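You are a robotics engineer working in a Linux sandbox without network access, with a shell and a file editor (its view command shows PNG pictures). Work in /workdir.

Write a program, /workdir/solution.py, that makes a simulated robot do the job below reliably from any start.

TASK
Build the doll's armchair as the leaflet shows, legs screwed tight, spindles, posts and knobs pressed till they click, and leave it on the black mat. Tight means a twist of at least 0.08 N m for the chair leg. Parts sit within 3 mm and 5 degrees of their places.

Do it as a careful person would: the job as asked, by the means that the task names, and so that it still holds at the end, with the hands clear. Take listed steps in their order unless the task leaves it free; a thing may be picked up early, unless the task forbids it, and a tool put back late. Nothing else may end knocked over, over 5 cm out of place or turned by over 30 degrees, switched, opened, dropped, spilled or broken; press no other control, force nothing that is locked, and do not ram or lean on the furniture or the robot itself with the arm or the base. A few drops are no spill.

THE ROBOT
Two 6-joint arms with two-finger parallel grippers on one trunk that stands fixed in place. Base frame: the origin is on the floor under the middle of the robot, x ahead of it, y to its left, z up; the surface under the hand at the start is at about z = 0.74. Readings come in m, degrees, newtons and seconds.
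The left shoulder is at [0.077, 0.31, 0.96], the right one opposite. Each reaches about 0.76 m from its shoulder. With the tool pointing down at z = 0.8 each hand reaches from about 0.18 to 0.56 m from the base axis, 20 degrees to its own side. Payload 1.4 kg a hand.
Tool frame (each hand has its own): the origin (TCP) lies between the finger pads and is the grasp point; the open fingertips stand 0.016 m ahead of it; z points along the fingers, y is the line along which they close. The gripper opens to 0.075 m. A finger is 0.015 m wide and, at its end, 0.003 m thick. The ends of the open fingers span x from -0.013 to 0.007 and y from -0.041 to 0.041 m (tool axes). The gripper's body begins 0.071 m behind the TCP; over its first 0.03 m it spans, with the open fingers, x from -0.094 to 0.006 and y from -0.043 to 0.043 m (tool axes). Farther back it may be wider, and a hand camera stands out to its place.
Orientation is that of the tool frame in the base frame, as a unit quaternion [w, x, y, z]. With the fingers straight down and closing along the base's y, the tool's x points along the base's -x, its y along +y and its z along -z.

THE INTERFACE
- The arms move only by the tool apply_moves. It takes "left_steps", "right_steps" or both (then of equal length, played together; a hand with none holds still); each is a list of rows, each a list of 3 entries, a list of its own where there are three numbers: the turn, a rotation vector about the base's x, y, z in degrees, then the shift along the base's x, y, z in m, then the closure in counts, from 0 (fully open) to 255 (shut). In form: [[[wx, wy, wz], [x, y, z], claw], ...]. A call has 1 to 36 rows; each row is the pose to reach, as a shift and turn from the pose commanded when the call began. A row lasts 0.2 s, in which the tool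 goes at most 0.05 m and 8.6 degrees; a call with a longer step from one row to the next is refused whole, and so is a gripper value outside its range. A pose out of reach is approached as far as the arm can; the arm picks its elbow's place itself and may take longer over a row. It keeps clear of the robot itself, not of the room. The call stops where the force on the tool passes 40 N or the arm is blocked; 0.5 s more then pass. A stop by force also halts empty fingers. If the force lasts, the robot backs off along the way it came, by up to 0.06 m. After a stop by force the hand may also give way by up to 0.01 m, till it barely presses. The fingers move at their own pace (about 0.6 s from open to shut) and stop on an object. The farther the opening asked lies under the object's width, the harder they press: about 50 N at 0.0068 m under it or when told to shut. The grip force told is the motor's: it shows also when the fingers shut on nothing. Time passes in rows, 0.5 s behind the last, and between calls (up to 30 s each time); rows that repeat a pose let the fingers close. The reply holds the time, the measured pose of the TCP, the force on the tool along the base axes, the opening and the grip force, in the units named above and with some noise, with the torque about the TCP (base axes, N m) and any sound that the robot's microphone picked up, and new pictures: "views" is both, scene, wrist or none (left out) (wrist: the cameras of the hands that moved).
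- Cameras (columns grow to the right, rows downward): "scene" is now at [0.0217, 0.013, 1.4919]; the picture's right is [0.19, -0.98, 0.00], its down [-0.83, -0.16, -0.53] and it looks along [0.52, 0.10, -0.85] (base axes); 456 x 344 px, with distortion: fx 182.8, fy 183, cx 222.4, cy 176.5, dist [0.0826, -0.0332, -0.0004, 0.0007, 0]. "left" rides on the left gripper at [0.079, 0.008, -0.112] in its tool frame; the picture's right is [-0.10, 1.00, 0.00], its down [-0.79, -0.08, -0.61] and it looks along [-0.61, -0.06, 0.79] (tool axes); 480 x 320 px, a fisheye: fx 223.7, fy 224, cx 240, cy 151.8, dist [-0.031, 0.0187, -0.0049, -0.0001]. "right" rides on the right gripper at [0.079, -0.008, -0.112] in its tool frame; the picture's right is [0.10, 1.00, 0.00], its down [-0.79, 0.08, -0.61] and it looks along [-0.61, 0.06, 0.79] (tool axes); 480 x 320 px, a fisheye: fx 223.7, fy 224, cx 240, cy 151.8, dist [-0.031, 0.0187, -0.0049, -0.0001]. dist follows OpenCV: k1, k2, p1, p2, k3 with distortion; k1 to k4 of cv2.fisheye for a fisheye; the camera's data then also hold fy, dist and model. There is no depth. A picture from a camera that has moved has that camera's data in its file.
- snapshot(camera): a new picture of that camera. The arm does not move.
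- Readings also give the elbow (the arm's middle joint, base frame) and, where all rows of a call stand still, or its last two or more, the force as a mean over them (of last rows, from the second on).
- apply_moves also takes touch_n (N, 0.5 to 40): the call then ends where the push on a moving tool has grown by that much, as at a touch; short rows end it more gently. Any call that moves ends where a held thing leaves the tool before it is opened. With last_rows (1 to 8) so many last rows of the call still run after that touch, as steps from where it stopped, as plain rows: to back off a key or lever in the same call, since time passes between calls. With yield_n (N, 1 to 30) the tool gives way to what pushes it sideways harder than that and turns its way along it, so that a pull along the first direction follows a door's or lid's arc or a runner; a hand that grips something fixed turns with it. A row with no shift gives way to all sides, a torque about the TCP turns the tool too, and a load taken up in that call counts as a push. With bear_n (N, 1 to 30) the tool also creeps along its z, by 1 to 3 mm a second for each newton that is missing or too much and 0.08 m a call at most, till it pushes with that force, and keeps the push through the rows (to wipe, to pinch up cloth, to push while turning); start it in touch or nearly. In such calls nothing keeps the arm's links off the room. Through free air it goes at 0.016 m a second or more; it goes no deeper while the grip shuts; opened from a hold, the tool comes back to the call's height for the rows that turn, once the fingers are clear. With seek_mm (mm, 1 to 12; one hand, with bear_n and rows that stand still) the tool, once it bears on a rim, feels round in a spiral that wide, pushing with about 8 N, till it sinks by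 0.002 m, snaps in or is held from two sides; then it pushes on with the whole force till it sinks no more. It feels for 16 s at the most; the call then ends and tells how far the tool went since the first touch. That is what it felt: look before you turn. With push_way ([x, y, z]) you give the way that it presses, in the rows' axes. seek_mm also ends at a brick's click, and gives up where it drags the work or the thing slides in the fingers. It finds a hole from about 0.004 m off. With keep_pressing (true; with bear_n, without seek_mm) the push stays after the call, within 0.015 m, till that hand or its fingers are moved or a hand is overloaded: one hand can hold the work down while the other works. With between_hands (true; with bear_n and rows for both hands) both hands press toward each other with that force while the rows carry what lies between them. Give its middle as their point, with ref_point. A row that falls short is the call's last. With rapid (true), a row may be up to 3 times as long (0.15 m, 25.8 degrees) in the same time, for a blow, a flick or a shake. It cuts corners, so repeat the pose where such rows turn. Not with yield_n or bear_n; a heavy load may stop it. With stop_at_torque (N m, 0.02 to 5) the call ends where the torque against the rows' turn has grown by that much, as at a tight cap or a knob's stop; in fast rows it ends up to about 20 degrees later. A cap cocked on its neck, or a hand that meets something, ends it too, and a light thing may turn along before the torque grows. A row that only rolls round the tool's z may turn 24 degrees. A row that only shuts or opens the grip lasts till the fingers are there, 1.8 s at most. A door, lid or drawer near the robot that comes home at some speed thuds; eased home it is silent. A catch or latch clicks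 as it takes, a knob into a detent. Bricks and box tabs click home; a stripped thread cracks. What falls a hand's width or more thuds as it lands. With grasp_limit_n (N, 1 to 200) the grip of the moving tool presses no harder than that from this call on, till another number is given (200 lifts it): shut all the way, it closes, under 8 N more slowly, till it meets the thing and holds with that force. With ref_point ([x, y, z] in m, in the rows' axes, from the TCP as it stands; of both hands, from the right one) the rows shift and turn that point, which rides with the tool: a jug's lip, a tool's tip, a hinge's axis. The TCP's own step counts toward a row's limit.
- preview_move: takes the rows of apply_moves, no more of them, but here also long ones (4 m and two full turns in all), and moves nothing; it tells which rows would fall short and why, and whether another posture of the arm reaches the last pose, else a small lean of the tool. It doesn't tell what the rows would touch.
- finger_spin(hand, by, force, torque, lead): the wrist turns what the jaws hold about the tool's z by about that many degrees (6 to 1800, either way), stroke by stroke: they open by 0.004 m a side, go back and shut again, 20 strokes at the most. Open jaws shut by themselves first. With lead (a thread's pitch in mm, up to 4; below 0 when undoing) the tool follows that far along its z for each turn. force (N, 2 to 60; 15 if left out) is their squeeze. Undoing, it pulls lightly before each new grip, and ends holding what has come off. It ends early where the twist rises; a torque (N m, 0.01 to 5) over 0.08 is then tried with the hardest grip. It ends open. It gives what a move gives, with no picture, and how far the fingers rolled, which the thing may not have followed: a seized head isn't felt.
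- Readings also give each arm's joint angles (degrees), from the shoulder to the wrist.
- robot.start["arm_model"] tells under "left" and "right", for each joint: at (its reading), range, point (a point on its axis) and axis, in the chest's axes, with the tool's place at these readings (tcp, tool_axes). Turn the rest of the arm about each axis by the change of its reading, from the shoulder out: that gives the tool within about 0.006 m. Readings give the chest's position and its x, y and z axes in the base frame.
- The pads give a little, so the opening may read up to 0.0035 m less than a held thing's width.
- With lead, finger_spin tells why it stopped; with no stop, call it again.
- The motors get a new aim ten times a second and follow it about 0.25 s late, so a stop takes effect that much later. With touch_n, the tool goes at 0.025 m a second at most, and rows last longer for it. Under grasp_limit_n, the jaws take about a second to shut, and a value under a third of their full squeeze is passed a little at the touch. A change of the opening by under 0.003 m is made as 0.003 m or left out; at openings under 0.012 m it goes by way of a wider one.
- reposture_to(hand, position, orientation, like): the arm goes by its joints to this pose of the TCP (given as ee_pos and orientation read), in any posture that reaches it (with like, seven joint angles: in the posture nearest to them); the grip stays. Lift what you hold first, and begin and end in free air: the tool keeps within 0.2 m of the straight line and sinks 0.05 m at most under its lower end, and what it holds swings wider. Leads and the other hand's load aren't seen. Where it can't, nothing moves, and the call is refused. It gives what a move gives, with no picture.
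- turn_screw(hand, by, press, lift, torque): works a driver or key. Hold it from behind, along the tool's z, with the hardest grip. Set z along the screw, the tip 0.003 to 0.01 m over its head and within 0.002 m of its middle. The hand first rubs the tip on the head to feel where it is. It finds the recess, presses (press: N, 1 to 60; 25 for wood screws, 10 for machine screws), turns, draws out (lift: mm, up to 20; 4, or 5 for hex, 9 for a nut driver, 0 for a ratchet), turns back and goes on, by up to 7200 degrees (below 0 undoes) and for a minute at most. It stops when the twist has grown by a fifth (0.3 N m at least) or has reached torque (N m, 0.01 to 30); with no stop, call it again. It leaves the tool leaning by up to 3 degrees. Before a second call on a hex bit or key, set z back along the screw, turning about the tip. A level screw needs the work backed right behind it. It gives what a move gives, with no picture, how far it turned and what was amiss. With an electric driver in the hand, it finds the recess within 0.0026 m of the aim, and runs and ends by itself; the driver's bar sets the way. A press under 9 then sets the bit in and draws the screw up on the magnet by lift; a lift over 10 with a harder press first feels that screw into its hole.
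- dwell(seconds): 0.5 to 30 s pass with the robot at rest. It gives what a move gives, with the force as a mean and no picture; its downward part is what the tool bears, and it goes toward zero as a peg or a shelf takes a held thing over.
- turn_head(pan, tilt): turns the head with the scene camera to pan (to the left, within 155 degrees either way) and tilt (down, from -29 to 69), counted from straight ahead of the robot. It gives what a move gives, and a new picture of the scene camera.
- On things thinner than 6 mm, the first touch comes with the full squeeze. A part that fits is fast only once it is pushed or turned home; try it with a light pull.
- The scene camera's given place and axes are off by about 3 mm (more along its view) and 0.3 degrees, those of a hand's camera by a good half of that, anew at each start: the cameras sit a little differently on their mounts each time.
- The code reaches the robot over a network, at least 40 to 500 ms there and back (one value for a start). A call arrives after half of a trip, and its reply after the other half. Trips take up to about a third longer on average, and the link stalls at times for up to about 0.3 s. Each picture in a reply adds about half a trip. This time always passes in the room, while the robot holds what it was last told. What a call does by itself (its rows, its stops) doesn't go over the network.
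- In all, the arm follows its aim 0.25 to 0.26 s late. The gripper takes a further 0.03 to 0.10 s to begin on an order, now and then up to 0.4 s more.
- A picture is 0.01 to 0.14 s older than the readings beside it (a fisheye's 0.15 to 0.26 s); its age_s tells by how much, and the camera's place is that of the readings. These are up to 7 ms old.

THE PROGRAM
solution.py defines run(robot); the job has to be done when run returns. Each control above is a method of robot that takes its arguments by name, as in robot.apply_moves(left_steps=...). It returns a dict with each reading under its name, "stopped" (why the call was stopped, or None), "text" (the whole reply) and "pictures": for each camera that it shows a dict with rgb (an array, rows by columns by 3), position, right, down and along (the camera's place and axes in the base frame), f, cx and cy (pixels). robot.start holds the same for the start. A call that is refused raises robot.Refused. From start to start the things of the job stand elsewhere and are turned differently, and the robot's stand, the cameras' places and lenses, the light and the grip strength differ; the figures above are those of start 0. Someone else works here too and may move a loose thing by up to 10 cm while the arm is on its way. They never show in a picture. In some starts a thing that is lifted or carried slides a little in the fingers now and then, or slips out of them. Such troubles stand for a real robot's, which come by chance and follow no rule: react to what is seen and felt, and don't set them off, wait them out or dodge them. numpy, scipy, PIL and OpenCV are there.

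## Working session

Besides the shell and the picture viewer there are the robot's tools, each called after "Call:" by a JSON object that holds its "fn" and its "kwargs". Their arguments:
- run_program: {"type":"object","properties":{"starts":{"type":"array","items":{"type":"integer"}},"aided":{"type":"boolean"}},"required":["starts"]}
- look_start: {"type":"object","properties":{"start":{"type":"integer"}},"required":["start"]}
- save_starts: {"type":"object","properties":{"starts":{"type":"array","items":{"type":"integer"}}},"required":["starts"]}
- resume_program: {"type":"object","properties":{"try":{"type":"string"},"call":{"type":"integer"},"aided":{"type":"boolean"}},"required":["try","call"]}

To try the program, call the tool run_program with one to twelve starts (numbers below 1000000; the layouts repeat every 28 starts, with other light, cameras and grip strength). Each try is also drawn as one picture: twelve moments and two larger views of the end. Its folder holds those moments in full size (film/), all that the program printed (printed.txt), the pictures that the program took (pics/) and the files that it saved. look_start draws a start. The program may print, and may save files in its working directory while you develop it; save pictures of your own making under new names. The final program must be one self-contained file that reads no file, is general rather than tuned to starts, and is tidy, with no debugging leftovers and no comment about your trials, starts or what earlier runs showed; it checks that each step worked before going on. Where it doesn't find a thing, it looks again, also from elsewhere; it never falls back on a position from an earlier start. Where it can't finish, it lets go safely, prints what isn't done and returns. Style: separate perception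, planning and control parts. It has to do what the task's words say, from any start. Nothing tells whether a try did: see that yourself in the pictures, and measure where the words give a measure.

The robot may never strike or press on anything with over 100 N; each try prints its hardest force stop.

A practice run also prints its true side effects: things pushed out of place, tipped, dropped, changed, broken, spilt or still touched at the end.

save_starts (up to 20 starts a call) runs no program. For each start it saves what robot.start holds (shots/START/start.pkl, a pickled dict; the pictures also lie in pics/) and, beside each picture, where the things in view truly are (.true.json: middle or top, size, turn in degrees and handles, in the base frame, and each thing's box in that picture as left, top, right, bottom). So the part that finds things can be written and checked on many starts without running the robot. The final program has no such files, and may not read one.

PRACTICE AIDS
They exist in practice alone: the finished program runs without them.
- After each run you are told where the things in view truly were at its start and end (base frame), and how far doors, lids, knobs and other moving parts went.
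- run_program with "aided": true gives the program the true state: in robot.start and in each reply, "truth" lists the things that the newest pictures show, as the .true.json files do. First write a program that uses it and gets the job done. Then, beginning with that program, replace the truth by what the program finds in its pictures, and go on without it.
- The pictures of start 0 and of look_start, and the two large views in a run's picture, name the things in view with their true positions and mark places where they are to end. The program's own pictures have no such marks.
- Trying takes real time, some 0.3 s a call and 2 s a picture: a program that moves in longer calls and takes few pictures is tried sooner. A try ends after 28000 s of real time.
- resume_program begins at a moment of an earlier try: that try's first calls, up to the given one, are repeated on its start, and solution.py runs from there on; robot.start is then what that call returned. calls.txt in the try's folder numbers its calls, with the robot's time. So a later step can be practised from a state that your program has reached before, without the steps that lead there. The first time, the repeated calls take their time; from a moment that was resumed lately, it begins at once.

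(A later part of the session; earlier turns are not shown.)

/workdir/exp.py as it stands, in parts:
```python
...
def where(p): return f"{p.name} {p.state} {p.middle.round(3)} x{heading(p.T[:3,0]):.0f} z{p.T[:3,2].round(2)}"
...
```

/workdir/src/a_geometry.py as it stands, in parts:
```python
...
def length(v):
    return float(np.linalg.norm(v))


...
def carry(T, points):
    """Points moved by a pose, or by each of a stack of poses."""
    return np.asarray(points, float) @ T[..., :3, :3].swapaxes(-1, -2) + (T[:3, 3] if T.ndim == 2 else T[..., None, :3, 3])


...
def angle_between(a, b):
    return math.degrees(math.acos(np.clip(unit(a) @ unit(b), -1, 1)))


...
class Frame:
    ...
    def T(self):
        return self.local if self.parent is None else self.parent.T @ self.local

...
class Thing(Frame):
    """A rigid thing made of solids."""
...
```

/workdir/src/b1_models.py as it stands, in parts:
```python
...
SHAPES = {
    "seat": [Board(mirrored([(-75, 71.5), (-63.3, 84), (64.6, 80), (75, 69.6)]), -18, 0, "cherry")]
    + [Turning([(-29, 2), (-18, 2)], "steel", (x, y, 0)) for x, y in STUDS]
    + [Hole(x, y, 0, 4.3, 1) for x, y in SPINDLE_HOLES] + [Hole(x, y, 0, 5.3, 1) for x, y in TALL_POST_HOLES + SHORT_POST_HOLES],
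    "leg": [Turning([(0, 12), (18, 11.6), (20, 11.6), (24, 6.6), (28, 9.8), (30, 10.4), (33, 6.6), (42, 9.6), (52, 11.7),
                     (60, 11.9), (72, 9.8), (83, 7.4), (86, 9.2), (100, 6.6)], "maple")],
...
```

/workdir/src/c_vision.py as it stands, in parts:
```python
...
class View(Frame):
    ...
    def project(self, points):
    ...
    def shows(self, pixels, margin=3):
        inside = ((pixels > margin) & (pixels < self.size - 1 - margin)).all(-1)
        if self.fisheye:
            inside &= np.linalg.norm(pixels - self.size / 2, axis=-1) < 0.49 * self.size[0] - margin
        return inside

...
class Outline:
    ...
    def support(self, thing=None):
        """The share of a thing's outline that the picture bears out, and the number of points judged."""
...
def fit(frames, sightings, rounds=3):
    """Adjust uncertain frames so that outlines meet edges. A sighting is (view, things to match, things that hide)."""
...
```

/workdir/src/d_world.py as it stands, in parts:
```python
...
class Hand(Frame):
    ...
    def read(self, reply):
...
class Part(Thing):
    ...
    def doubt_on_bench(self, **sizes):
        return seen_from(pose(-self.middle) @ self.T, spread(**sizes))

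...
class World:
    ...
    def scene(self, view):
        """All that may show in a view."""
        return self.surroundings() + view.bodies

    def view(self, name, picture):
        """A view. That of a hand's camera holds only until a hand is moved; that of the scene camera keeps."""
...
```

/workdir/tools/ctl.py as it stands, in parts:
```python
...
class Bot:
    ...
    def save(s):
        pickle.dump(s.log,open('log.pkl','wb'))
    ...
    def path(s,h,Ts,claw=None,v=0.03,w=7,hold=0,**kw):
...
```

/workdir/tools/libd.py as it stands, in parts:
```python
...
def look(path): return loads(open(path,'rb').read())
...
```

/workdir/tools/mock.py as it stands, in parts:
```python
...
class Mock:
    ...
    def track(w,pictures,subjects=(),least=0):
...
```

```bash
cd /workdir; cat src/i_job.py exp.py tools/dbg.py
```

```text
# ======================================================================================
# The job.
# ======================================================================================

ATTEMPTS = 6


class Job:
    def __init__(self, rig):
        self.rig, self.world, self.chair = rig, rig.world, rig.world.chair
        self.finder, self.fitter = Finder(rig), Fitter(rig)

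    def persist(self, step, *arguments):
        """Do a step. After any trouble, sort things out and go on with it."""
        trouble = None
        for _ in range(ATTEMPTS):
            try:
                if trouble:
                    self.recover(trouble)
                return step(*arguments)
            except (Stuck, np.linalg.LinAlgError) as error:
                print("Trouble:", error)
                trouble = error
        raise Stuck(str(trouble))

    def recover(self, trouble):
        """Get the empty hands clear, and find again what has gone astray."""
        lost = [trouble.part] if isinstance(trouble, Lost) else []
        for hand in self.world.hands:
            self.rig.exert(hand)
            if hand.held is self.chair or hand.held and hand.width < EMPTY_WIDTH:
                lost.append(hand.held)
                self.let_go(hand)
            elif not hand.held and self.rig.servos[hand].claw == claw_for(0):
                self.rig.set_opening(hand, max(hand.width + 2 * FINGER_GAP, 0.03))
        if self.chair in lost:
            self.finder.spot_chair()
        for hand in self.world.hands:
            if not hand.held and Space(self.world, hand).clearance(hand.q[None])[0] < ROUTE_MARGIN:
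                self.fitter.withdraw(hand)
        for part in self.world.parts:
            if part in lost or part.state == "unseen":
                self.finder.find_again(part)

    def let_go(self, hand):
        """Open a hand where what it holds cannot fall: on the chair, on the mat, or where it was taken from."""
        part = hand.held
        if any(part is self.world.occupant(seating) for seating in LEG_SEATINGS + sum(UPPER_SEATINGS, [])):
            self.fitter.release(part, RELEASE_GAP, self.chair)
        elif hand.width < EMPTY_WIDTH:
            self.fitter.release(part, 2 * FINGER_GAP)
        elif part is self.chair:
            landed = hovering(self.world, pose(rotation=part.T[:3, :3]), carry(part.T, CHAIR_MIDDLE))
            with contextlib.suppress(Stuck):
                self.fitter.glide(hand, landed @ inverse(part.local), step=0.004, free=False)
            self.fitter.release(part, 2 * FINGER_GAP)
        else:
            self.fitter.put_down(part, part.taken_from)

    def site(self, seating):
        return Site(self.chair.T @ seating.pose, seating.mouths[0] + 0.02, RELEASE_GAP)

    def choose(self, name):
        """The part of a kind to take next."""
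        spares = [part for part in self.world.parts if part.name == name and part.state != "mounted"]
        return min(spares, key=lambda part: (("held", "loose", "racked", "unseen").index(part.state),
                                             abs(part.position[1] - self.chair.position[1])))

    def bring(self, part, seating):
        """Get a part into a hand that can fit it, by way of the bench if that needs a new grip."""
        for _ in range(8):
            move = plan_carry(self.world, part, self.site(seating))
            if part.state != "held":
                self.fitter.pick_up(part, move)
            elif move.last:
                return move
            else:
                self.fitter.put_down(part, move.target.pose)
        raise Stuck(f"no good grip on the {part.name}")

    def mount(self, seating):
        """Fit a part to a place on the chair. If one is on its way there already, go on with that."""
        part = self.world.occupant(seating)
        if part is None:
            part = self.choose(seating.name)
            self.fitter.present(part, self.bring(part, seating), seating)
        elif part.state == "mounted" and part.name != "leg" and not part.done:
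            self.fitter.take_as_planned(part, plan_carry(self.world, part, self.site(seating)))
        if part.state == "held":
            self.fitter.insert(part, seating)
        if part.name == "leg" and not part.done:
            self.fitter.screw(part, seating)

    def open_places(self, seatings):
        return [seating for seating in seatings if not getattr(self.world.occupant(seating), "done", False)]

    def mount_all(self, seatings):
        """Fill some places of one kind, working towards the side that the parts come from."""
        while places := self.open_places(seatings):
            spares = [part for part in self.world.parts if part.name == places[0].name and not part.done]
            foot = self.world.hands[bool(np.mean([part.position[1] for part in spares]) < self.chair.position[1])].linkage.foot
            self.persist(self.mount, max(places, key=lambda seating: length(origin(self.chair.T @ seating.pose) - foot)))

    def turn_upright(self):
        for _ in range(4):
            if self.chair.T[2, 2] > 0.9:
                return
            goals = stances(self.world)
            if self.chair.T[2, 2] < -0.9:
                self.fitter.lay_down(plan_laying(self.world, goals))
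            elif turnover := plan_standing(self.world, goals):
                self.fitter.stand_up(turnover)
            else:
                break
        raise Stuck("the chair cannot be stood up")

    def get_ready(self):
        self.finder.survey()
        self.persist(self.finder.find_again, self.chair)
        self.persist(self.finder.find_loose_parts)

    def assemble(self):
        self.mount_all(LEG_SEATINGS)
        self.persist(self.finder.find_loose_parts)
        self.persist(self.turn_upright)
        for seatings in UPPER_SEATINGS:
            self.mount_all(seatings)

    def clear_away(self):
        """Let go of everything and park the hands."""
        for hand in self.world.hands:
            with contextlib.suppress(Stuck):
                self.rig.exert(hand)
                if hand.held:
                    self.let_go(hand)
            with contextlib.suppress(Stuck):
                if self.rig.servos[hand].claw == claw_for(0) and not hand.held:
                    self.rig.set_opening(hand, hand.width + 2 * FINGER_GAP)
                if Space(self.world, hand).clearance(hand.q[None])[0] < ROUTE_MARGIN:
                    self.fitter.withdraw(hand)
                self.fitter.park(hand)

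    def left_undone(self):
        undone = [f"{len(places)} x {places[0].name}" for seatings in [LEG_SEATINGS] + UPPER_SEATINGS
                  if (places := self.open_places(seatings))]
        return undone + ["standing the chair on the mat"] * (not self.world.stands_on_mat())


def run(robot):
    job = Job(Rig(robot, World(robot.start)))
    try:
        job.get_ready()
        job.assemble()
    except Stuck as trouble:
        print("Giving up:", trouble)
    finally:
        job.clear_away()
    undone = job.left_undone()
    print("Not done: " + ", ".join(undone) if undone else "The chair is built and stands on the mat.")
def note(*a): say('##', *a)
def wrap_method(cls, name, before=None, after=None):
    f = getattr(cls, name)
    def g(self, *a, **k):
        if before: before(self, *a, **k)
        r = f(self, *a, **k)
        if after: after(self, r, *a, **k)
        return r
    setattr(cls, name, g)
def where(p): return f"{p.name} {p.state} {p.middle.round(3)} x{heading(p.T[:3,0]):.0f} z{p.T[:3,2].round(2)}"
def rel(s, part, home):
    R = inverse(s.chair.T @ home) @ part.T
    return f"{part.name} pins {mm(carry(R, part.pins)).tolist()} tilt {rotvec_of(R[:3,:3]).round(1)} F {part.parent.force.round(1) if part.state=='held' else ''} click {s.rig.clicked}"
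CUR = {}
def after_glide(s, r, hand, *poses, **k):
    status(s, hand, poses[-1])
    if CUR and hand.held is CUR['part']: say('  rel', rel(CUR['s'], CUR['part'], CUR['home']))
def after_exert(s, r, hand, force=None, *a, later=False, **k):
    if CUR and hand.held is CUR['part'] and not later: note('  push', None if force is None else -force[2], rel(CUR['s'], CUR['part'], CUR['home']), r or '')
wrap_method(Rig, 'glide', after=after_glide)
wrap_method(Rig, 'exert', after=after_exert)
wrap_method(Rig, 'settle', after=lambda s, r, hand, T, *a, **k: say('  settle', r, rel(CUR['s'], CUR['part'], CUR['home']) if CUR and hand.held is CUR['part'] else mm(origin(hand.T) - origin(T))))
wrap_method(Fitter, 'insert', before=lambda s, part, x: CUR.update(s=s, part=part, home=s.home_of(part, x)), after=lambda *a: CUR.clear())
wrap_method(Fitter, 'engage', after=lambda s, r, part, home, mouth: note(' engaged', mm(mouth), rel(s, part, home)))
wrap_method(Fitter, 'scrub', before=lambda s, part, home, mouth: note('  landed', mm(mouth), rel(s, part, home)), after=lambda s, r, part, home, mouth: note('  scrubbed', rel(s, part, home)))
wrap_method(Fitter, 'screw', after=lambda s, r, leg, x: note(' screwed', leg.turned, where(s.chair)))
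wrap_method(Skills, 'take', after=lambda s, r, hand, grip, part: note(' took', hand.side, where(part), 'lean %.0f' % angle_between(hand.T[:3, 2], DOWN), 'w', mm(hand.width)))
wrap_method(Skills, 'put_down', after=lambda s, r, part, place: note(' put down', where(part)))
wrap_method(Finder, 'inspect', after=lambda s, r, part, guess: note(' inspect', carry(guess, part.shapes[0].centre).round(3), r, where(part) if r else part.name))
wrap_method(Job, 'recover', before=lambda s, t: (note('TROUBLE', t, ' < '.join(f.name for f in traceback.extract_tb(t.__traceback__)[::-1] if f.name != 'g')), CUR.clear()))
wrap_method(Job, 'mount', after=lambda s, r, x: checkpoint(s, '## mounted ' + x.name))
for _n in ('lay_down', 'stand_up'):
    wrap_method(Fitter, _n, before=lambda s, t, _n=_n: note(_n, t.hand.side, 'tipped', t.tipped, 'to', tw(t.path[-1])), after=lambda s, r, t: (note(' chair', tw(s.chair.T)), checkpoint(JOB[0], 'turned')))
def after_identify(w, r, part, view, guesses):
    say('identify', '%.2f' % r, where(part)); os.makedirs('look', exist_ok=True)
    cv2.imwrite(f"look/{DBG['n']:04d}_{part.name}.jpg", overlay(Outline(view, w.assembly(part), w.scene(view))))
wrap_method(World, 'identify', after=after_identify)
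JOB = []
def portraits(job):
    c, w, got = job.chair, job.world, []
    places = SPINDLE_HOLES + TALL_POST_HOLES + SHORT_POST_HOLES
    for p, across in ((carry(c.T, (0.058, 0, 0)), c.T[:3, 1]), (carry(c.T, (0.02, 0.06, 0)), c.T[:3, 0]), (carry(c.T, (0.02, -0.06, 0)), c.T[:3, 0])):
        h = job.finder.peer(p, 0.16, across)
        if not h: continue
        pics = job.rig.pictures(h.side); w.track(pics, [c]); v = w.view(h.side, pics[h.side]); row = []
        keep = c.shapes; c.shapes = keep[:5]
        for (x, y), r in zip(places, [4.3] * 3 + [5.3] * 4):
            t = Thing('hole', [Hole(0, 0, 0, r, 1)], shift(x / 1000, y / 1000), spread(xy=0.003), c)
            sh, n = fit([t], [(v, [t], w.scene(v) + [t])], 4)[0].support()
            row.append(mm(origin(t.local))[:2] if sh > 0.6 and n >= 5 else (np.nan, np.nan))
        c.shapes = keep
        got.append(row); note('portrait', h.side, np.array(row).tolist())
    m = np.nanmedian(np.array(got, float), 0)
    xs, xb, xf, pitch = np.nanmean(m[:3, 0]), np.nanmean(m[3:5, 0]), np.nanmean(m[5:, 0]), (m[0, 1] - m[2, 1]) / 2
    note('holes', xs, xb, xf, pitch)
    if np.isfinite([xs, xb, xf, pitch]).all():
        dx = np.mean([xs - 58, xb - 58, xf + 33]) / 1000
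        for group in UPPER_SEATINGS:
            for x in group:
                x.pose[0, 3] += dx
                if x.name == 'spindle': x.pose[1, 3] *= pitch / 32
        for hole in c.shapes[5:]: hole.centre[0] += dx
        for hole in c.shapes[5:8]: hole.centre[1] *= pitch / 32
def run(robot):
    DBG['robot'] = robot
    job = None
    try:
        if robot.start['time_s'] > 0:
            DBG['n'], old = loads(base64.b64decode(STATE))
            job = revive(old); JOB.append(job)
        else:
            job = Job(Rig(robot, World(robot.start))); JOB.append(job)
            job.get_ready(); checkpoint(job, '## ready')
        body(job)
    except Exception:
        note('FAILED', traceback.format_exc())
    try:
        job.clear_away(); note('undone', job.left_undone())
    except Exception:
        note('FAILED', traceback.format_exc())
    pickle.dump(DBG['log'], open('log.pkl', 'wb')); note('END cpu %.0f' % time.process_time())
def revive(old):
    if hasattr(old, 'finder'): return Job(old.rig)
    old.rig.clicked = False
    for p in old.world.parts:
        p.shapes = SHAPES[p.name]; p.turned, p.done, p.taken_from = 0, p.state == 'mounted', None
        if p.state == 'loose' and p.name != 'seat': p.state = 'unseen'
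    for s in old.rig.servos.values(): s.sent, s.queue = s.aim, []
    return Job(old.rig)
def body(job):
    job.mount_all(LEG_SEATINGS)
    job.persist(job.finder.find_loose_parts)
    job.persist(job.turn_upright)
    portraits(job)
    globals()['ATTEMPTS'] = 2
    for seatings in UPPER_SEATINGS: job.mount_all(seatings)

# ---------------------------------------------------------------- development hooks
import pickle, time, io, base64, os, sys, traceback
np.set_printoptions(precision=4, suppress=True, linewidth=220)
DBG = dict(n=0, t0=time.time(), log=[], looks=0, t=0.0)
def mm(v, d=1): return (np.asarray(v) * 1e3).round(d)
def tw(T): t = twist_of(T); return f"r{np.degrees(t[:3]).round(2)} t{mm(t[3:])}"
def say(*a): print(f"[{DBG['n']} {DBG['t']:.0f}s w{time.time()-DBG['t0']:.0f}]", *a, flush=True)
STANDARD = ('time_s', 'left_', 'right_', 'chest', 'head pan', 'left joints', 'right joints')
_call = Rig.call
def call(self, control, **kw):
    DBG['n'] += 1
    r = _call(self, control, **kw)
    DBG['t'] = r.get('time_s', DBG['t']); DBG['reply'] = r
    extra = [l for l in r['text'].split('\n') if l and not l.startswith(STANDARD) and control != 'snapshot']
    if extra: say(control, ' | '.join(extra))
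    if control != 'snapshot':
        DBG['log'].append((DBG['n'], control, kw, {k: v for k, v in r.items() if k not in ('pictures', 'text')},
            {h.side: (s.aim.copy(), h.q.copy(), s.load(h.q), s.sure) for h, s in self.servos.items()}))
    return r
Rig.call = call
def overlay(o, sc=2):
    v = o.view; im = (255 * (v.rgb[..., ::-1] / 255.) ** 0.75).astype(np.uint8)
    im = cv2.resize(im, None, fx=sc, fy=sc, interpolation=cv2.INTER_CUBIC)
    if len(o.pixels):
        m, e = o.edges(2); good = np.minimum(2 * m * (np.abs(e) < 1), 1).max(1)
        for u, g in zip(o.pixels, good):
            c = tuple(np.round((u + .5) * sc - .5).astype(int)); cv2.circle(im, c, 1, (0, 255, 255) if g > 0.5 else (255, 0, 255), -1)
    return np.ascontiguousarray(im[::-1, ::-1]) if v.fisheye else im[:640, :]
class _P(pickle.Pickler):
    def persistent_id(s, o):
        if isinstance(o, list) and id(o) in _SH: return ('shapes', _SH[id(o)])
        if isinstance(o, type) and globals().get(o.__name__) is o and o.__module__ == Frame.__module__: return ('class', o.__name__)
        if o is DBG.get('robot') and o is not None: return ('robot', '')
class _U(pickle.Unpickler):
    def persistent_load(s, p): return _SHN[p[1]] if p[0] == 'shapes' else globals()[p[1]] if p[0] == 'class' else DBG.get('robot')
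_SHN = dict(SHAPES, MAT=MAT, BENCH=BENCH, BORDER=BENCH_BORDER, LEAFLET=LEAFLET, PEDESTAL=PEDESTAL, F1=FINGERS[1], F2=FINGERS[-1], HOUSING=HOUSING, CAMERA=CAMERA, **{f'L{i}': l[2] for i, l in enumerate(LINKS)})
_SH = {id(v): k for k, v in _SHN.items()}
def dumps(o): f = io.BytesIO(); _P(f).dump(o); return f.getvalue()
def loads(b): return _U(io.BytesIO(b)).load()
def checkpoint(o, label):
    os.makedirs('ck', exist_ok=True); open(f"ck/{DBG['n']:04d}.pkl", 'wb').write(dumps((DBG['n'], o))); say('CHECKPOINT', label)
_track = World.track; _match = World.match
def match(self, views, hands, subjects):
    fr = hands + subjects; before = [f.local for f in fr]
    outs = _match(self, views, hands, subjects); DBG['outs'] = outs
    say('look', ' '.join('%.2f/%d' % o.support() for o in outs), *[f"| {getattr(f,'name',None) or f.side[0]} {'%.2f' % share_found(outs, self.assembly(f)) if f in subjects else ''} {tw(inverse(b)@f.local)}" for f, b in zip(fr, before)])
    return outs
def track(self, pictures, subjects=(), *a, **k):
    os.makedirs('look', exist_ok=True); name = f"look/{DBG['n']:04d}"
    open(name + '.pkl', 'wb').write(dumps((self, pictures, subjects)))
    r = _track(self, pictures, subjects, *a, **k)
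    cv2.imwrite(name + '.jpg', np.hstack([overlay(o) for o in DBG['outs']]))
    return r
World.track = track; World.match = match
def status(rig, h, T=None):
    s = rig.servos[h]
    say(h.side, origin(h.T).round(4), 'q', h.q.round(0), 'lag', (s.aim - h.q - s.load(h.q)).round(1), 'F', h.force.round(1), 'M', h.torque, 'w', mm(h.width), '' if T is None else f"miss {mm(origin(h.T)-origin(T))} {rotvec_of(h.T[:3,:3]@T[:3,:3].T).round(1)}")
def develop(robot, fresh, body):
    DBG['robot'] = robot
    try:
        if STATE:
            DBG['n'], o = loads(base64.b64decode(STATE))
        else:
            o = fresh(robot)
        body(o)
    except Exception:
        traceback.print_exc(file=sys.stdout)
    finally:
        pickle.dump(DBG['log'], open('log.pkl', 'wb')); say('END')
```

```bash
cd /workdir; for r in 012_start17 013_start0 013_start7 013_start14 013_start21; do echo == $r; grep -E "## (portrait|holes| chair)" runs/$r/printed.txt | cut -c1-200; done; ls start0/pics runs/013_start21 | head -30
```

```text
== 012_start17
[683 1419s w2603] ##  chair r[ 81.86 -30.5  -35.52] t[446.8 -29.7 825.4]
[711 1478s w2752] ##  chair r[ 0.14 -0.03  0.01] t[432.1 -29.  860.1]
[713 1485s w2761] ## portrait right [[nan, nan], [nan, nan], [nan, nan], [nan, nan], [nan, nan], [nan, nan], [nan, nan]]
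[715 1492s w2772] ## portrait left [[nan, nan], [nan, nan], [nan, nan], [nan, nan], [54.2, -63.1], [nan, nan], [-33.4, -62.6]]
[717 1497s w2779] ## portrait right [[nan, nan], [nan, nan], [nan, nan], [nan, nan], [53.5, -64.3], [nan, nan], [nan, nan]]
[717 1497s w2779] ## holes nan 53.85 -33.4 nan
== 013_start0
[448 1048s w1854] ##  chair r[-78.5   39.74 -40.19] t[443.2 -10.9 825.9]
[477 1121s w1993] ##  chair r[ -0.01  -0.04 -45.23] t[420.2 -29.6 859.9]
[479 1131s w2005] ## portrait right [[nan, nan], [nan, nan], [nan, nan], [53.3, 64.0], [nan, nan], [nan, nan], [nan, nan]]
[481 1135s w2010] ## portrait right [[nan, nan], [nan, nan], [nan, nan], [nan, nan], [nan, nan], [nan, nan], [nan, nan]]
[483 1140s w2015] ## portrait right [[nan, nan], [nan, nan], [nan, nan], [nan, nan], [nan, nan], [nan, nan], [nan, nan]]
[483 1140s w2015] ## holes nan 53.3 nan nan
== 013_start7
[421 1110s w1986] ##  chair r[-80.93  31.76 -31.77] t[439.4   2.  825.7]
[452 1192s w2103] ##  chair r[ -0.09  -0.11 -30.41] t[414.3  -1.4 860. ]
[454 1203s w2115] ## portrait right [[nan, nan], [nan, nan], [53.3, -30.5], [nan, nan], [nan, nan], [nan, nan], [nan, nan]]
[456 1210s w2122] ## portrait left [[nan, nan], [nan, nan], [nan, nan], [nan, nan], [nan, nan], [nan, nan], [nan, nan]]
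[458 1215s w2128] ## portrait right [[nan, nan], [nan, nan], [nan, nan], [nan, nan], [53.0, -63.9], [nan, nan], [nan, nan]]
[458 1215s w2128] ## holes 53.3 53.0 nan nan
== 013_start14
[379 841s w1615] ##  chair r[-82.06  27.61 -27.23] t[438.4 101.2 825.7]
[406 890s w1694] ##  chair r[ -0.04  -0.   -46.04] t[429.   71.  860.4]
[408 895s w1699] ## portrait left [[nan, nan], [53.2, 0.2], [nan, nan], [nan, nan], [nan, nan], [nan, nan], [nan, nan]]
[410 899s w1704] ## portrait left [[nan, nan], [nan, nan], [nan, nan], [nan, nan], [nan, nan], [-34.7, 64.1], [nan, nan]]
[412 902s w1709] ## portrait left [[nan, nan], [nan, nan], [nan, nan], [nan, nan], [nan, nan], [-34.5, 63.4], [nan, nan]]
[412 902s w1709] ## holes 53.2 nan -34.6 nan
== 013_start21
[408 932s w1726] ##  chair r[-82.22  27.09 -26.76] t[436.8  -6.2 825.7]
[440 1009s w1847] ##  chair r[  0.01  -0.03 -44.97] t[414.2 -29.1 860. ]
[442 1018s w1860] ## portrait right [[54.1, 28.7], [nan, nan], [53.4, -30.8], [54.7, 62.6], [53.2, -64.2], [-33.3, 64.0], [nan, nan]]
[444 1023s w1866] ## portrait right [[nan, nan], [nan, nan], [nan, nan], [nan, nan], [nan, nan], [nan, nan], [nan, nan]]
[446 1026s w1871] ## portrait right [[nan, nan], [nan, nan], [nan, nan], [nan, nan], [nan, nan], [nan, nan], [nan, nan]]
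[446 1026s w1871] ## holes 53.75 53.95 -33.3 29.75
runs/013_start21:
calls.txt
ck
film
film.png
log.pkl
look
pics
printed.txt
solution.py

start0/pics:
000_left.json
000_left.png
000_right.json
000_right.png
000_scene.json
000_scene.png
```

```bash
cd /workdir; awk '/## holes/{f=1} f' runs/013_start21/printed.txt | grep -v "stops so far" | cut -c1-210 | head -70
```

```text
[446 1026s w1871] ## holes 53.75 53.95 -33.3 29.75
[449 1031s w1879] look 0.91/897 | r  r[-0.25  0.1   0.08] t[ 0.6  0.6 -1.1] | spindle 0.93 r[ 0.02 -0.02 -0.  ] t[-0.   0.2  0. ]
[450 1034s w1881] right [ 0.4112 -0.2077  0.8941] q [ 18.   7. 120.  23.  -8.  18.] lag [-0.3  0.7  0.1 -0.4  0.9 -0. ] F [-0.8 -0.3  0.9] M [-0.01  0.06 -0.03] w 25.7 miss [ 1.6 -0.4  0.2] [-0.2 -0.3 -0.1]
[451 1034s w1883] look 0.92/914 | r  r[-0.1  -0.06 -0.12] t[-0.9  0.1 -0.1] | spindle 0.93 r[-0.01 -0.36 -0.  ] t[-0.  -0.1 -0.1]
[452 1037s w1886] right [ 0.4209 -0.2088  0.8675] q [ 17.  12. 121.  17.  -8.  17.] lag [-0.2  0.7  0.1 -1.1  0.6  0.2] F [-1.6  0.3 -0.2] M [-0.04  0.01 -0.05] w 25.7 miss [-2.3 -1.5 -1.4] [-0.3  0.6  0.1]
[453 1038s w1887]   settle True [ 0.6  0.3 -0.8]
[454 1040s w1889] ##  took right spindle held [ 0.426 -0.207  0.826] x0 z[-0.01 -0.    1.  ] lean 31 w 7.8
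[455 1042s w1894] right [ 0.4224 -0.207   0.9016] q [ 17.   8. 116.  25.  -8.  18.] lag [ 0.1 -0.6 -0.8  0.3  0.6  0.2] F [-0.1  0.3 -1.8] M [-0.01 -0.04 -0.02] w 7.8 miss [-1.7 -0.2 -1.5] [-0.   0.4 -0.1]
[459 1051s w1914] look 0.78/640 0.86/410 | l  r[ 0.06 -0.34  0.04] t[-0.3 -1.7  0.9] | r  r[-0.04 -0.05 -0.11] t[-0.8  0.8 -0.6] | spindle 0.78 r[0.23 0.05 0.01] t[-0.1  0.6  2. ] | seat 0.78 r[-0.2   0.01  0.2
[460 1054s w1919] right [ 0.4729 -0.0454  0.9827] q [32. 30. 67. 51. -1.  5.] lag [ 0.3 -1.   0.9 -1.   0.4 -0.1] F [4.3 2.8 1.6] M [-0.04  0.05 -0.02] w 7.8 miss [ 0.1  0.8 -0.9] [-0.1  0.3  0.1]
[462 1054s w1922] look 0.78/642 0.84/436 | l  r[-0.1  -0.01 -0.06] t[-0.   0.4 -0.2] | r  r[ 0.04  0.1  -0.  ] t[0.5 0.1 0.9] | spindle 0.72 r[0.01 0.39 0.  ] t[-0.5  0.  -1. ] | seat 0.79 r[-0.05 -0.01  0.1 ] 
[466 1060s w1931]   settle False spindle pins [[-0.7, 0.5, 13.9]] tilt [0.  0.4 0. ] F [-4.  -3.2 -2.4] click False
[467 1063s w1936] right [ 0.4736 -0.0453  0.9784] q [32. 29. 71. 47. -1.  5.] lag [ 0.2 -0.   0.7 -0.5  0.1  0.5] F [4.  1.9 4.1] M [-0.09  0.12  0.04] w 7.8 miss [1.3 1.2 5.8] [ 0.6 -0.8  0. ]
[467 1063s w1936]   rel spindle pins [[3.7, 0.5, 10.8]] tilt [ 0.1 -1.   0. ] F [4.  1.9 4.1] click False
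[467 1063s w1936] ##   landed 12.0 spindle pins [[3.7, 0.5, 10.8]] tilt [ 0.1 -1.   0. ] F [4.  1.9 4.1] click False
[469 1074s w1961] right [ 0.4704 -0.047   0.968 ] q [32. 30. 71. 48. -0.  5.] lag [ 0.4 -1.1  0.2 -0.9 -0.2  0.4] F [4.9 2.6 3.2] M [0.01 0.05 0.03] w 7.8 miss [-1.9 -0.6 -6.7] [-0.3  1.1 -0.2]
[469 1074s w1961]   rel spindle pins [[-4.2, 1.1, 0.3]] tilt [ 0.3  1.1 -0.2] F [4.9 2.6 3.2] click False
[469 1074s w1961] ##   scrubbed spindle pins [[-4.2, 1.1, 0.3]] tilt [ 0.3  1.1 -0.2] F [4.9 2.6 3.2] click False
[469 1074s w1961] ##  engaged 12.0 spindle pins [[-4.2, 1.1, 0.3]] tilt [ 0.3  1.1 -0.2] F [4.9 2.6 3.2] click False
[470 1076s w1966] right [ 0.4708 -0.0465  0.9682] q [32. 29. 73. 46. -1.  5.] lag [ 0.3 -0.2  0.3 -0.8 -0.4 -0.3] F [4.6 3.4 3.1] M [-0.03  0.11  0.03] w 7.8 miss [-1.5 -0.   1.5] [ 0.1  0.  -0.1]
[470 1076s w1966]   rel spindle pins [[-1.2, 0.9, 0.5]] tilt [ 0.1 -0.  -0.1] F [4.6 3.4 3.1] click False
[471 1078s w1969] ##   push 4.0 spindle pins [[-1.7, 0.8, -0.5]] tilt [ 0.  -0.1  0. ] F [4.  2.3 5.8] click False 
[472 1080s w1973] ##   push 8.0 spindle pins [[-2.0, 1.0, -1.3]] tilt [-0.1  0.1  0.2] F [ 0.5 -0.8  8.4] click False 
[473 1081s w1975] ##   push 12.0 spindle pins [[-4.0, 1.0, -2.9]] tilt [-0.1  0.2  0.2] F [ 3.2  1.2 12.7] click False 
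[474 1083s w1978] ##   push 17.0 spindle pins [[-5.0, 0.9, -3.7]] tilt [-0.2  0.4  0.2] F [ 0.3  0.8 14.9] click False 
[475 1084s w1980] apply_moves heard: snap
[475 1084s w1980] ##   push 22.0 spindle pins [[-7.8, 1.0, -7.6]] tilt [-0.3  1.1  0.3] F [-0.6 -0.5 19.6] click False 
[476 1086s w1982] ##   push 27.0 spindle pins [[-9.5, 0.7, -10.3]] tilt [-0.4  1.6  0.4] F [ 2.7  0.5 24.9] click False 
[477 1088s w1984] ##   push 32.0 spindle pins [[-11.2, 0.5, -14.6]] tilt [-0.5  2.1  0.5] F [ 1.6  1.  26.8] click False 
[478 1090s w1987] ##   push None spindle pins [[-3.1, 0.5, -1.7]] tilt [-0.4  0.1  0.3] F [-2.6 -1.8 -2.1] click False 
[480 1090s w1990] look 0.78/639 0.84/441 | l  r[-0.04  0.03 -0.04] t[-0.1  0.2 -0.1] | r  r[-0.02 -0.44  0.12] t[-1.5 -0.1 -1.3] | spindle 0.74 r[ 0.18  0.27 -0.01] t[-0.7  0.3 -0.8] | seat 0.78 r[-0.09 -0.01 -
[482 1095s w1994] right [ 0.4449 -0.06    1.0086] q [33. 23. 73. 53. -1.  5.] lag [ 0.4 -0.7 -1.3  0.9 -0.3  0.5] F [ 0.8  0.3 -3.5] M [ 0.03 -0.06  0.05] w 19.8 miss [-0.6  0.1 -4.6] [-0.2  0.4 -0.1]
[484 1095s w1997] look 0.79/667 0.86/384 | l  r[0.   0.   0.01] t[-0.   0.  -0.1] | r  r[ 0.06  0.16 -0.09] t[ 1.   0.1 -0.6] | spindle 0.81 r[ 0.05 -0.43 -0.  ] t[-1.3  1.5 -1. ] | seat 0.80 r[-0.08 -0.01 -0.0
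Trouble: the spindle is not home
[484 1095s w1997] ## TROUBLE the spindle is not home verify < insert < mount < persist
[489 1102s w2002] look 0.87/287 | r  r[-0.07  0.07 -0.05] t[ 0.4  0.4 -0.5] | spindle 0.73 r[ 0.08 -0.09 -0.  ] t[ 0.1 -0.1 -0. ]
[490 1104s w2004] right [ 0.4574 -0.055   0.992 ] q [32. 26. 72. 50. -0.  5.] lag [-0.2  0.7  0.5 -0.7  0.5  0. ] F [-1.1 -0.1  0.6] M [-0.04  0.05 -0.05] w 26.8 miss [ 0.7 -0.3 -1.2] [0.  0.2 0. ]
[491 1104s w2005] look 0.88/308 | r  r[-0.05 -0.01 -0.04] t[0.2 0.  0.2] | spindle 0.75 r[-0.06  0.   -0.  ] t[0.1 0.  0.2]
[492 1107s w2007] right [ 0.4679 -0.0496  0.9653] q [32. 29. 74. 46. -1.  5.] lag [ 0.3  1.  -0.2 -0.6  0.   0.3] F [-1.8 -1.2  0.8] M [-0.02  0.06  0.02] w 26.8 miss [-1.4 -2.3 -3.2] [-0.4  0.4 -0.3]
[495 1110s w2009]   settle False [ 0.5  0.7 -0.3]
[496 1112s w2011] ##  took right spindle held [ 0.472 -0.045  0.926] x30 z[-0.  0.  1.] lean 30 w 7.3
[497 1113s w2013] right [ 0.4718 -0.0468  0.9674] q [32. 30. 72. 47. -0.  5.] lag [-0.3  1.2 -1.3  0.8  0.4  0.1] F [-4.9 -2.2 -0.4] M [-0.01 -0.24  0.01] w 7.3 miss [-1.1 -0.1  0.2] [0.1 0.1 0.3]
[497 1113s w2013]   rel spindle pins [[-1.1, 0.9, -0.8]] tilt [0.2 0.  0.3] F [-4.9 -2.2 -0.4] click False
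[498 1115s w2015] ##   push 4.0 spindle pins [[-2.1, 0.7, -2.1]] tilt [0.1 0.4 0.3] F [-4.7 -2.9  1.7] click False 
[499 1117s w2017] ##   push 8.0 spindle pins [[-2.8, 1.0, -2.8]] tilt [0.2 0.7 0.5] F [-1.8  0.1  7.4] click False 
[500 1118s w2019] ##   push 12.0 spindle pins [[-3.7, 1.0, -4.1]] tilt [0.2 0.9 0.5] F [ 1.   2.7 14.8] click False 
[501 1120s w2022] ##   push 17.0 spindle pins [[-5.4, 0.8, -5.1]] tilt [0.2 1.2 0.5] F [-3.9 -0.5 14.5] click False 
[502 1121s w2024] ##   push 22.0 spindle pins [[-8.9, 0.5, -8.3]] tilt [0.1 2.1 0.6] F [-1.2  0.3 20.1] click False 
[503 1123s w2026] ##   push 27.0 spindle pins [[-11.3, 0.2, -12.9]] tilt [0.  2.8 0.6] F [ 1.4  1.8 25.2] click False 
[504 1124s w2028] ##   push 32.0 spindle pins [[-12.1, 0.2, -15.2]] tilt [0.  3.1 0.6] F [ 2.9  2.6 30.1] click False 
[505 1126s w2031] ##   push None spindle pins [[-3.2, 0.6, -2.3]] tilt [0.2 0.9 0.4] F [5.4 3.8 5. ] click False 
[507 1126s w2034] look 0.79/642 0.84/451 | l  r[-0.06 -0.08  0.03] t[-0.3 -0.1  0. ] | r  r[ 0.03 -0.38  0.05] t[-1.4  0.2 -0.3] | spindle 0.74 r[-0.01 -0.33  0.01] t[-0.6  0.2  1. ] | seat 0.78 r[-0.04  0.02 -
[509 1131s w2038] right [ 0.4469 -0.0622  1.0095] q [32. 25. 68. 57. -0.  5.] lag [ 0.1 -0.9 -0.8  0.5  0.1  0.4] F [ 0.1 -0.7 -0.5] M [ 0.04 -0.02  0.  ] w 19.2 miss [-0.  -0.5 -2.1] [-0.2  0.4 -0. ]
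[511 1131s w2041] look 0.79/670 0.87/399 | l  r[-0.01 -0.02  0.02] t[-0.1 -0.1 -0.1] | r  r[ 0.    0.25 -0.04] t[ 1.  -0.4 -0.6] | spindle 0.81 r[ 0.02 -0.52 -0.  ] t[-1.1  1.5 -1. ] | seat 0.79 r[-0.04 -0.04 -
Trouble: the spindle is not home
[511 1131s w2041] ## FAILED Traceback (most recent call last):
  File "solution.py", line 2667, in run
    body(job)
    ~~~~^^^^^
  File "solution.py", line 2689, in body
    for seatings in UPPER_SEATINGS: job.mount_all(seatings)
                                    ~~~~~~~~~~~~~^^^^^^^^^^
  File "solution.py", line 2465, in mount_all
    self.persist(self.mount, max(places, key=lambda seating: length(origin(self.chair.T @ seating.pose) - foot)))
    ~~~~~~~~~~~~^^^^^^^^^^^^^^^^^^^^^^^^^^^^^^^^^^^^^^^^^^^^^^^^^^^^^^^^^^^^^^^^^^^^^^^^^^^^^^^^^^^^^^^^^^^^^^^^^
  File "solution.py", line 2387, in persist
    raise Stuck(str(trouble))
<run_path>.Stuck: the spindle is not home

[515 1145s w2049] ## undone ['3 x spindle', '2 x tall post', '2 x short post', '2 x arm', '1 x crest', '2 x knob']
```

```bash
cd /workdir; cat tools/libd.py | head -80; ls runs/013_start21/look | sed -n '/044[0-9]/p' | tr '\n' ' '; ls runs/013_start21/pics | tail -3
```

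```text
exec(open('/workdir/tools/lib.py').read())
_src=open('/workdir/tools/dbg.py').read()
exec(_src[:_src.index('STANDARD =')]); exec(_src[_src.index('def overlay'):_src.index('def checkpoint')])
def look(path): return loads(open(path,'rb').read())
def oldlook(f):
    w,pics,subj=look(f)
    for p in w.parts:
        p.shapes=SHAPES[p.name]
        if not hasattr(p,'turned'): p.turned,p.tight=0,False
    for h in w.hands: h.things=h.body(h,h.q,h.width)
    return w,pics,subj
def crop(v,c,half=0.03,size=160):
    d=unit(c-v.position); ex=unit(np.cross(d,vec(0,0,1))); ey=np.cross(ex,d); g=np.linspace(-half,half,size)
    P=c+g[None,:,None]*ex-g[:,None,None]*ey
    im=cv2.remap(v.rgb,v.project(P).astype(np.float32),None,cv2.INTER_CUBIC)
    return np.ascontiguousarray((255*(np.clip(im[...,::-1],0,255)/255.)**0.7).astype(np.uint8))
def sheet(ims,n,path):
    ims=list(ims)+[0*ims[0]]*(-len(ims)%n); cv2.imwrite(path,np.vstack([np.hstack(ims[i:i+n]) for i in range(0,len(ims),n)]))
0440.jpg 0440.pkl 0442.jpg 0442.pkl 0444.jpg 0444.pkl 0446.jpg 0446.pkl 0449.jpg 0449.pkl 561_left.png
562_right.json
562_right.png
```

View /workdir/runs/013_start21/look/0442.jpg

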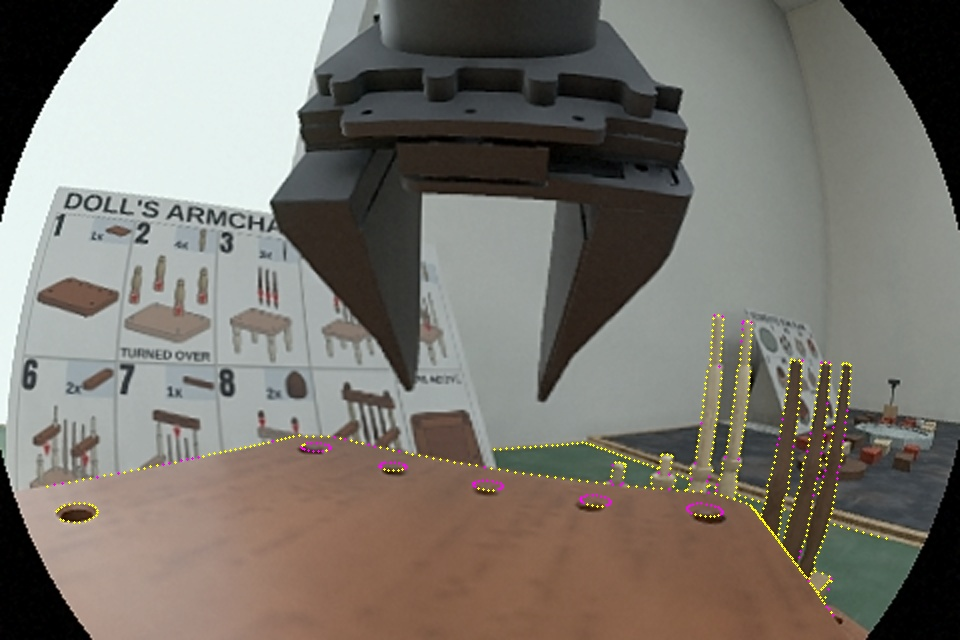

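```bash
cd /workdir; export OMP_NUM_THREADS=1; cat > tools/t30.py <<'E'
exec(open('/workdir/tools/libd.py').read())
import glob
ims=[];acc=[];wts=[]
g=np.arange(-0.09,0.09,0.00025)
for r,first in (('012_start17',711),('013_start0',477),('013_start7',452),('013_start14',406),('013_start21',440)):
    for f in sorted(glob.glob(f'runs/{r}/look/*.pkl')):
        n=int(f[-8:-4])
        if not first<=n<=first+26: continue
        w,pics,subj=look(f)
        if w.chair not in subj: continue
        w.track(pics,subj)
        for name,p in pics.items():
            if name=='scene': continue
            v=w.view(name,p); c=w.chair
            P=carry(c.T,np.stack([*np.meshgrid(-g,-g,indexing='ij'),0*g[:,None]+0*g],-1))
            px=v.project(P); d=v.position-c.position; el=np.degrees(np.arcsin(d[2]/length(d)))
            if el<25 or length(d)>0.26: continue
            im=cv2.remap(v.rgb,px.astype(np.float32),None,cv2.INTER_CUBIC)
            m=v.shows(px)
            print(r,n,name,round(el),round(length(d),3),m.mean().round(2))
            gr=im.mean(-1); gr=gr/(cv2.medianBlur(np.clip(gr,0,255).astype(np.uint8),101)+1.)
            acc.append(np.where(m,gr,np.nan))
a=np.nanmedian(np.array(acc),0); np.save('/tmp/top.npy',a)
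im=np.clip(np.nan_to_num(a)*170,0,255).astype(np.uint8); cv2.imwrite('/tmp/top.png',im)
for x,y in [(53.5,64),(53.5,30),(53.5,0),(53.5,-30),(53.5,-64),(-34,64),(-34,-64)]:
    X,Y=np.meshgrid(-g*1000,-g*1000,indexing='ij'); near=np.hypot(X-x,Y-y)<9
    k=near&(a<0.8); print((x,y),X[k].mean().round(1),Y[k].mean().round(1),'x',X[k].min(),X[k].max(),'y',Y[k].min(),Y[k].max(), 'r',np.sqrt(k.sum()/16/np.pi).round(2))
E
python3 tools/t30.py 2>&1 | tail -45
```

```text
/workdir/tools/t30.py:23: RuntimeWarning: All-NaN slice encountered
  a=np.nanmedian(np.array(acc),0); np.save('/tmp/top.npy',a)
012_start17 713 right 49 0.103 0.48
012_start17 730 right 68 0.194 0.1
012_start17 733 right 66 0.178 0.16
013_start0 479 right 58 0.094 0.5
013_start0 481 right 54 0.099 0.51
013_start0 497 right 64 0.218 0.4
013_start0 500 right 62 0.204 0.44
013_start7 454 right 56 0.095 0.52
013_start7 473 right 64 0.219 0.38
013_start7 476 right 62 0.205 0.42
013_start14 408 left 57 0.093 0.5
013_start14 410 left 59 0.093 0.47
013_start14 412 left 26 0.186 1.0
013_start14 424 left 71 0.209 0.27
013_start14 427 left 70 0.195 0.31
013_start21 442 right 32 0.085 0.62
013_start21 444 right 35 0.085 0.58
013_start21 459 right 63 0.223 0.42
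013_start21 462 right 61 0.205 0.48
(53.5, 64) 52.2 63.7 x 47.99999999999996 56.499999999999964 y 58.74999999999997 68.74999999999997 r 4.71
(53.5, 30) 52.6 29.6 x 48.99999999999996 56.249999999999964 y 25.74999999999994 33.49999999999994 r 3.86
(53.5, 0) 52.0 -0.3 x 48.74999999999996 54.999999999999964 y -4.000000000000087 3.74999999999992 r 3.66
(53.5, -30) 51.7 -30.0 x 48.49999999999996 54.749999999999964 y -33.750000000000114 -26.500000000000107 r 3.47
(53.5, -64) 51.9 -64.0 x 47.49999999999996 55.999999999999964 y -69.00000000000014 -59.000000000000135 r 4.68
(-34, 64) -34.7 63.4 x -39.50000000000012 -30.00000000000011 y 58.74999999999997 67.74999999999997 r 4.79
(-34, -64) -35.1 -64.5 x -40.00000000000012 -30.25000000000011 y -69.25000000000014 -59.500000000000135 r 4.86
```

View /tmp/top.png

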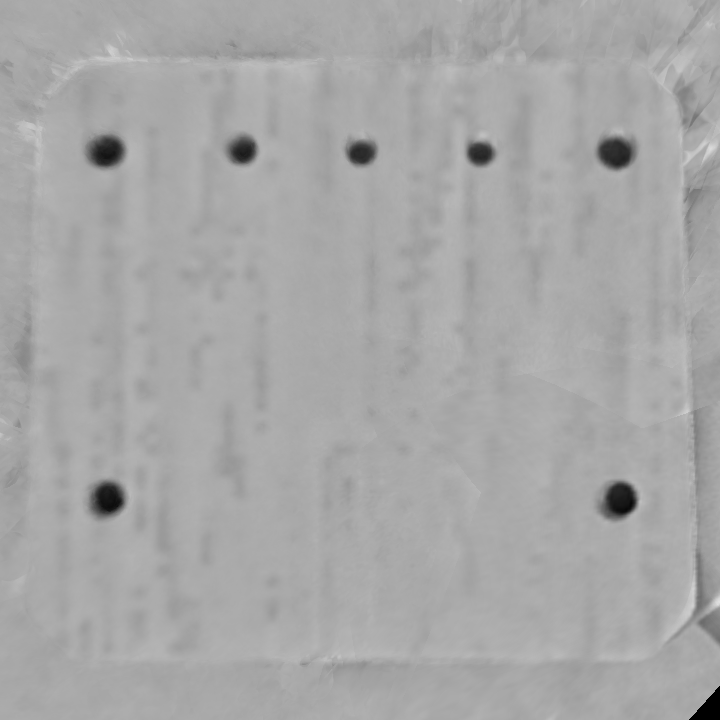

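```bash
cd /workdir; export OMP_NUM_THREADS=1; ls runs/013_start21/look | grep -E "arm|crest|knob" | tr '\n' ' '; cat > tools/t31.py <<'E'
exec(open('/workdir/tools/libd.py').read())
import glob,warnings; warnings.simplefilter('ignore')
gx=np.arange(-0.09,0.09,0.00025); gy=np.arange(-0.025,0.025,0.00025)
rows=[]
for name in ('arm','crest'):
  acc=[]
  for r in sorted(glob.glob('runs/013_start*')):
    cks=sorted(glob.glob(r+'/ck/*.pkl'))
    if not cks: continue
    n0,job=look(cks[0]); final=[p for p in job.world.parts if p.name==name and p.state=='loose']
    for f in sorted(glob.glob(r+f'/look/*_{name}.jpg')):
        n=int(os.path.basename(f)[:4])
        if n>n0 or not os.path.exists(f'{r}/look/{n:04d}.pkl'): continue
        w,pics,subj=look(f'{r}/look/{n:04d}.pkl'); w.track(pics)
        (nm,p),=pics.items(); v=w.view(nm,p)
        for part in final:
            d=v.position-part.middle
            if length(d)>0.26 or angle_between(-d,v.T[:3,2])>35: continue
            t=Thing(name,SHAPES[name][:1],part.T,part.doubt_on_bench(yaw=2,xy=0.003))
            sh=fit([t],[(v,[t],[x for x in w.scene(v) if x.name!=name]+[t])],4)[0].support()[0]
            el=np.degrees(np.arcsin(d[2]/length(d)))
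            if sh<0.7 or el<25 or t.T[2,2]<0.9 and name=='arm': print('skip',r,n,name,round(sh,2),round(el),t.T[2,:3].round(1)); continue
            X,Y=np.meshgrid(gx,gy)
            if name=='arm': P=np.stack([X,Y,0*X+0.014],-1)
            elif abs(t.T[2,2])>0.9: P=np.stack([Y,X,0*X+0.026*(t.T[2,2]>0)],-1)
            else: print('crest on side',r,t.T[2,:3].round(1)); continue
            im=cv2.remap(v.rgb,v.project(carry(t.T,P)).astype(np.float32),None,cv2.INTER_CUBIC).mean(-1)
            acc.append(im/np.median(im[80:120,250:470]))
  print(name,len(acc))
  if acc:
    a=np.median(acc,0); rows.append(a); X,Y=np.meshgrid(gx*1e3,gy*1e3)
    for x in ((-41.5,49) if name=='arm' else (-64,-30,0,30,64)):
        k=(np.hypot(X-x,Y)<8)&(a<0.8)
        if k.any(): print(x,X[k].mean().round(1),Y[k].mean().round(1),X[k].min().round(1),X[k].max().round(1),Y[k].min().round(1),Y[k].max().round(1))
    rows+=acc[:2]
cv2.imwrite('/tmp/top.png',np.clip(np.vstack(rows)*150,0,255).astype(np.uint8))
E
python3 tools/t31.py 2>&1 | tail -45
```

```text
0028_arm.jpg 0028_crest.jpg 0032_arm.jpg 0043_arm.jpg 0045_knob.jpg 0047_knob.jpg skip runs/013_start0 34 arm 0.69 35 [0. 0. 1.]
skip runs/013_start0 38 arm 0.69 35 [0. 0. 1.]
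skip runs/013_start0 43 arm 0.68 34 [0. 0. 1.]
skip runs/013_start14 30 arm 0.67 51 [0. 0. 1.]
skip runs/013_start14 32 arm 0.67 36 [0. 0. 1.]
skip runs/013_start14 34 arm 0.65 50 [0. 0. 1.]
skip runs/013_start14 38 arm 0.66 51 [0. 0. 1.]
arm 24
-41.5 -39.2 0.1 -43.7 -34.7 -4.2 4.5
49 49.0 0.0 42.5 55.5 -6.5 6.5
crest 8
-64 -64.2 0.0 -69.0 -59.5 -4.7 4.8
64 64.1 -0.0 59.8 68.8 -4.5 4.3
```

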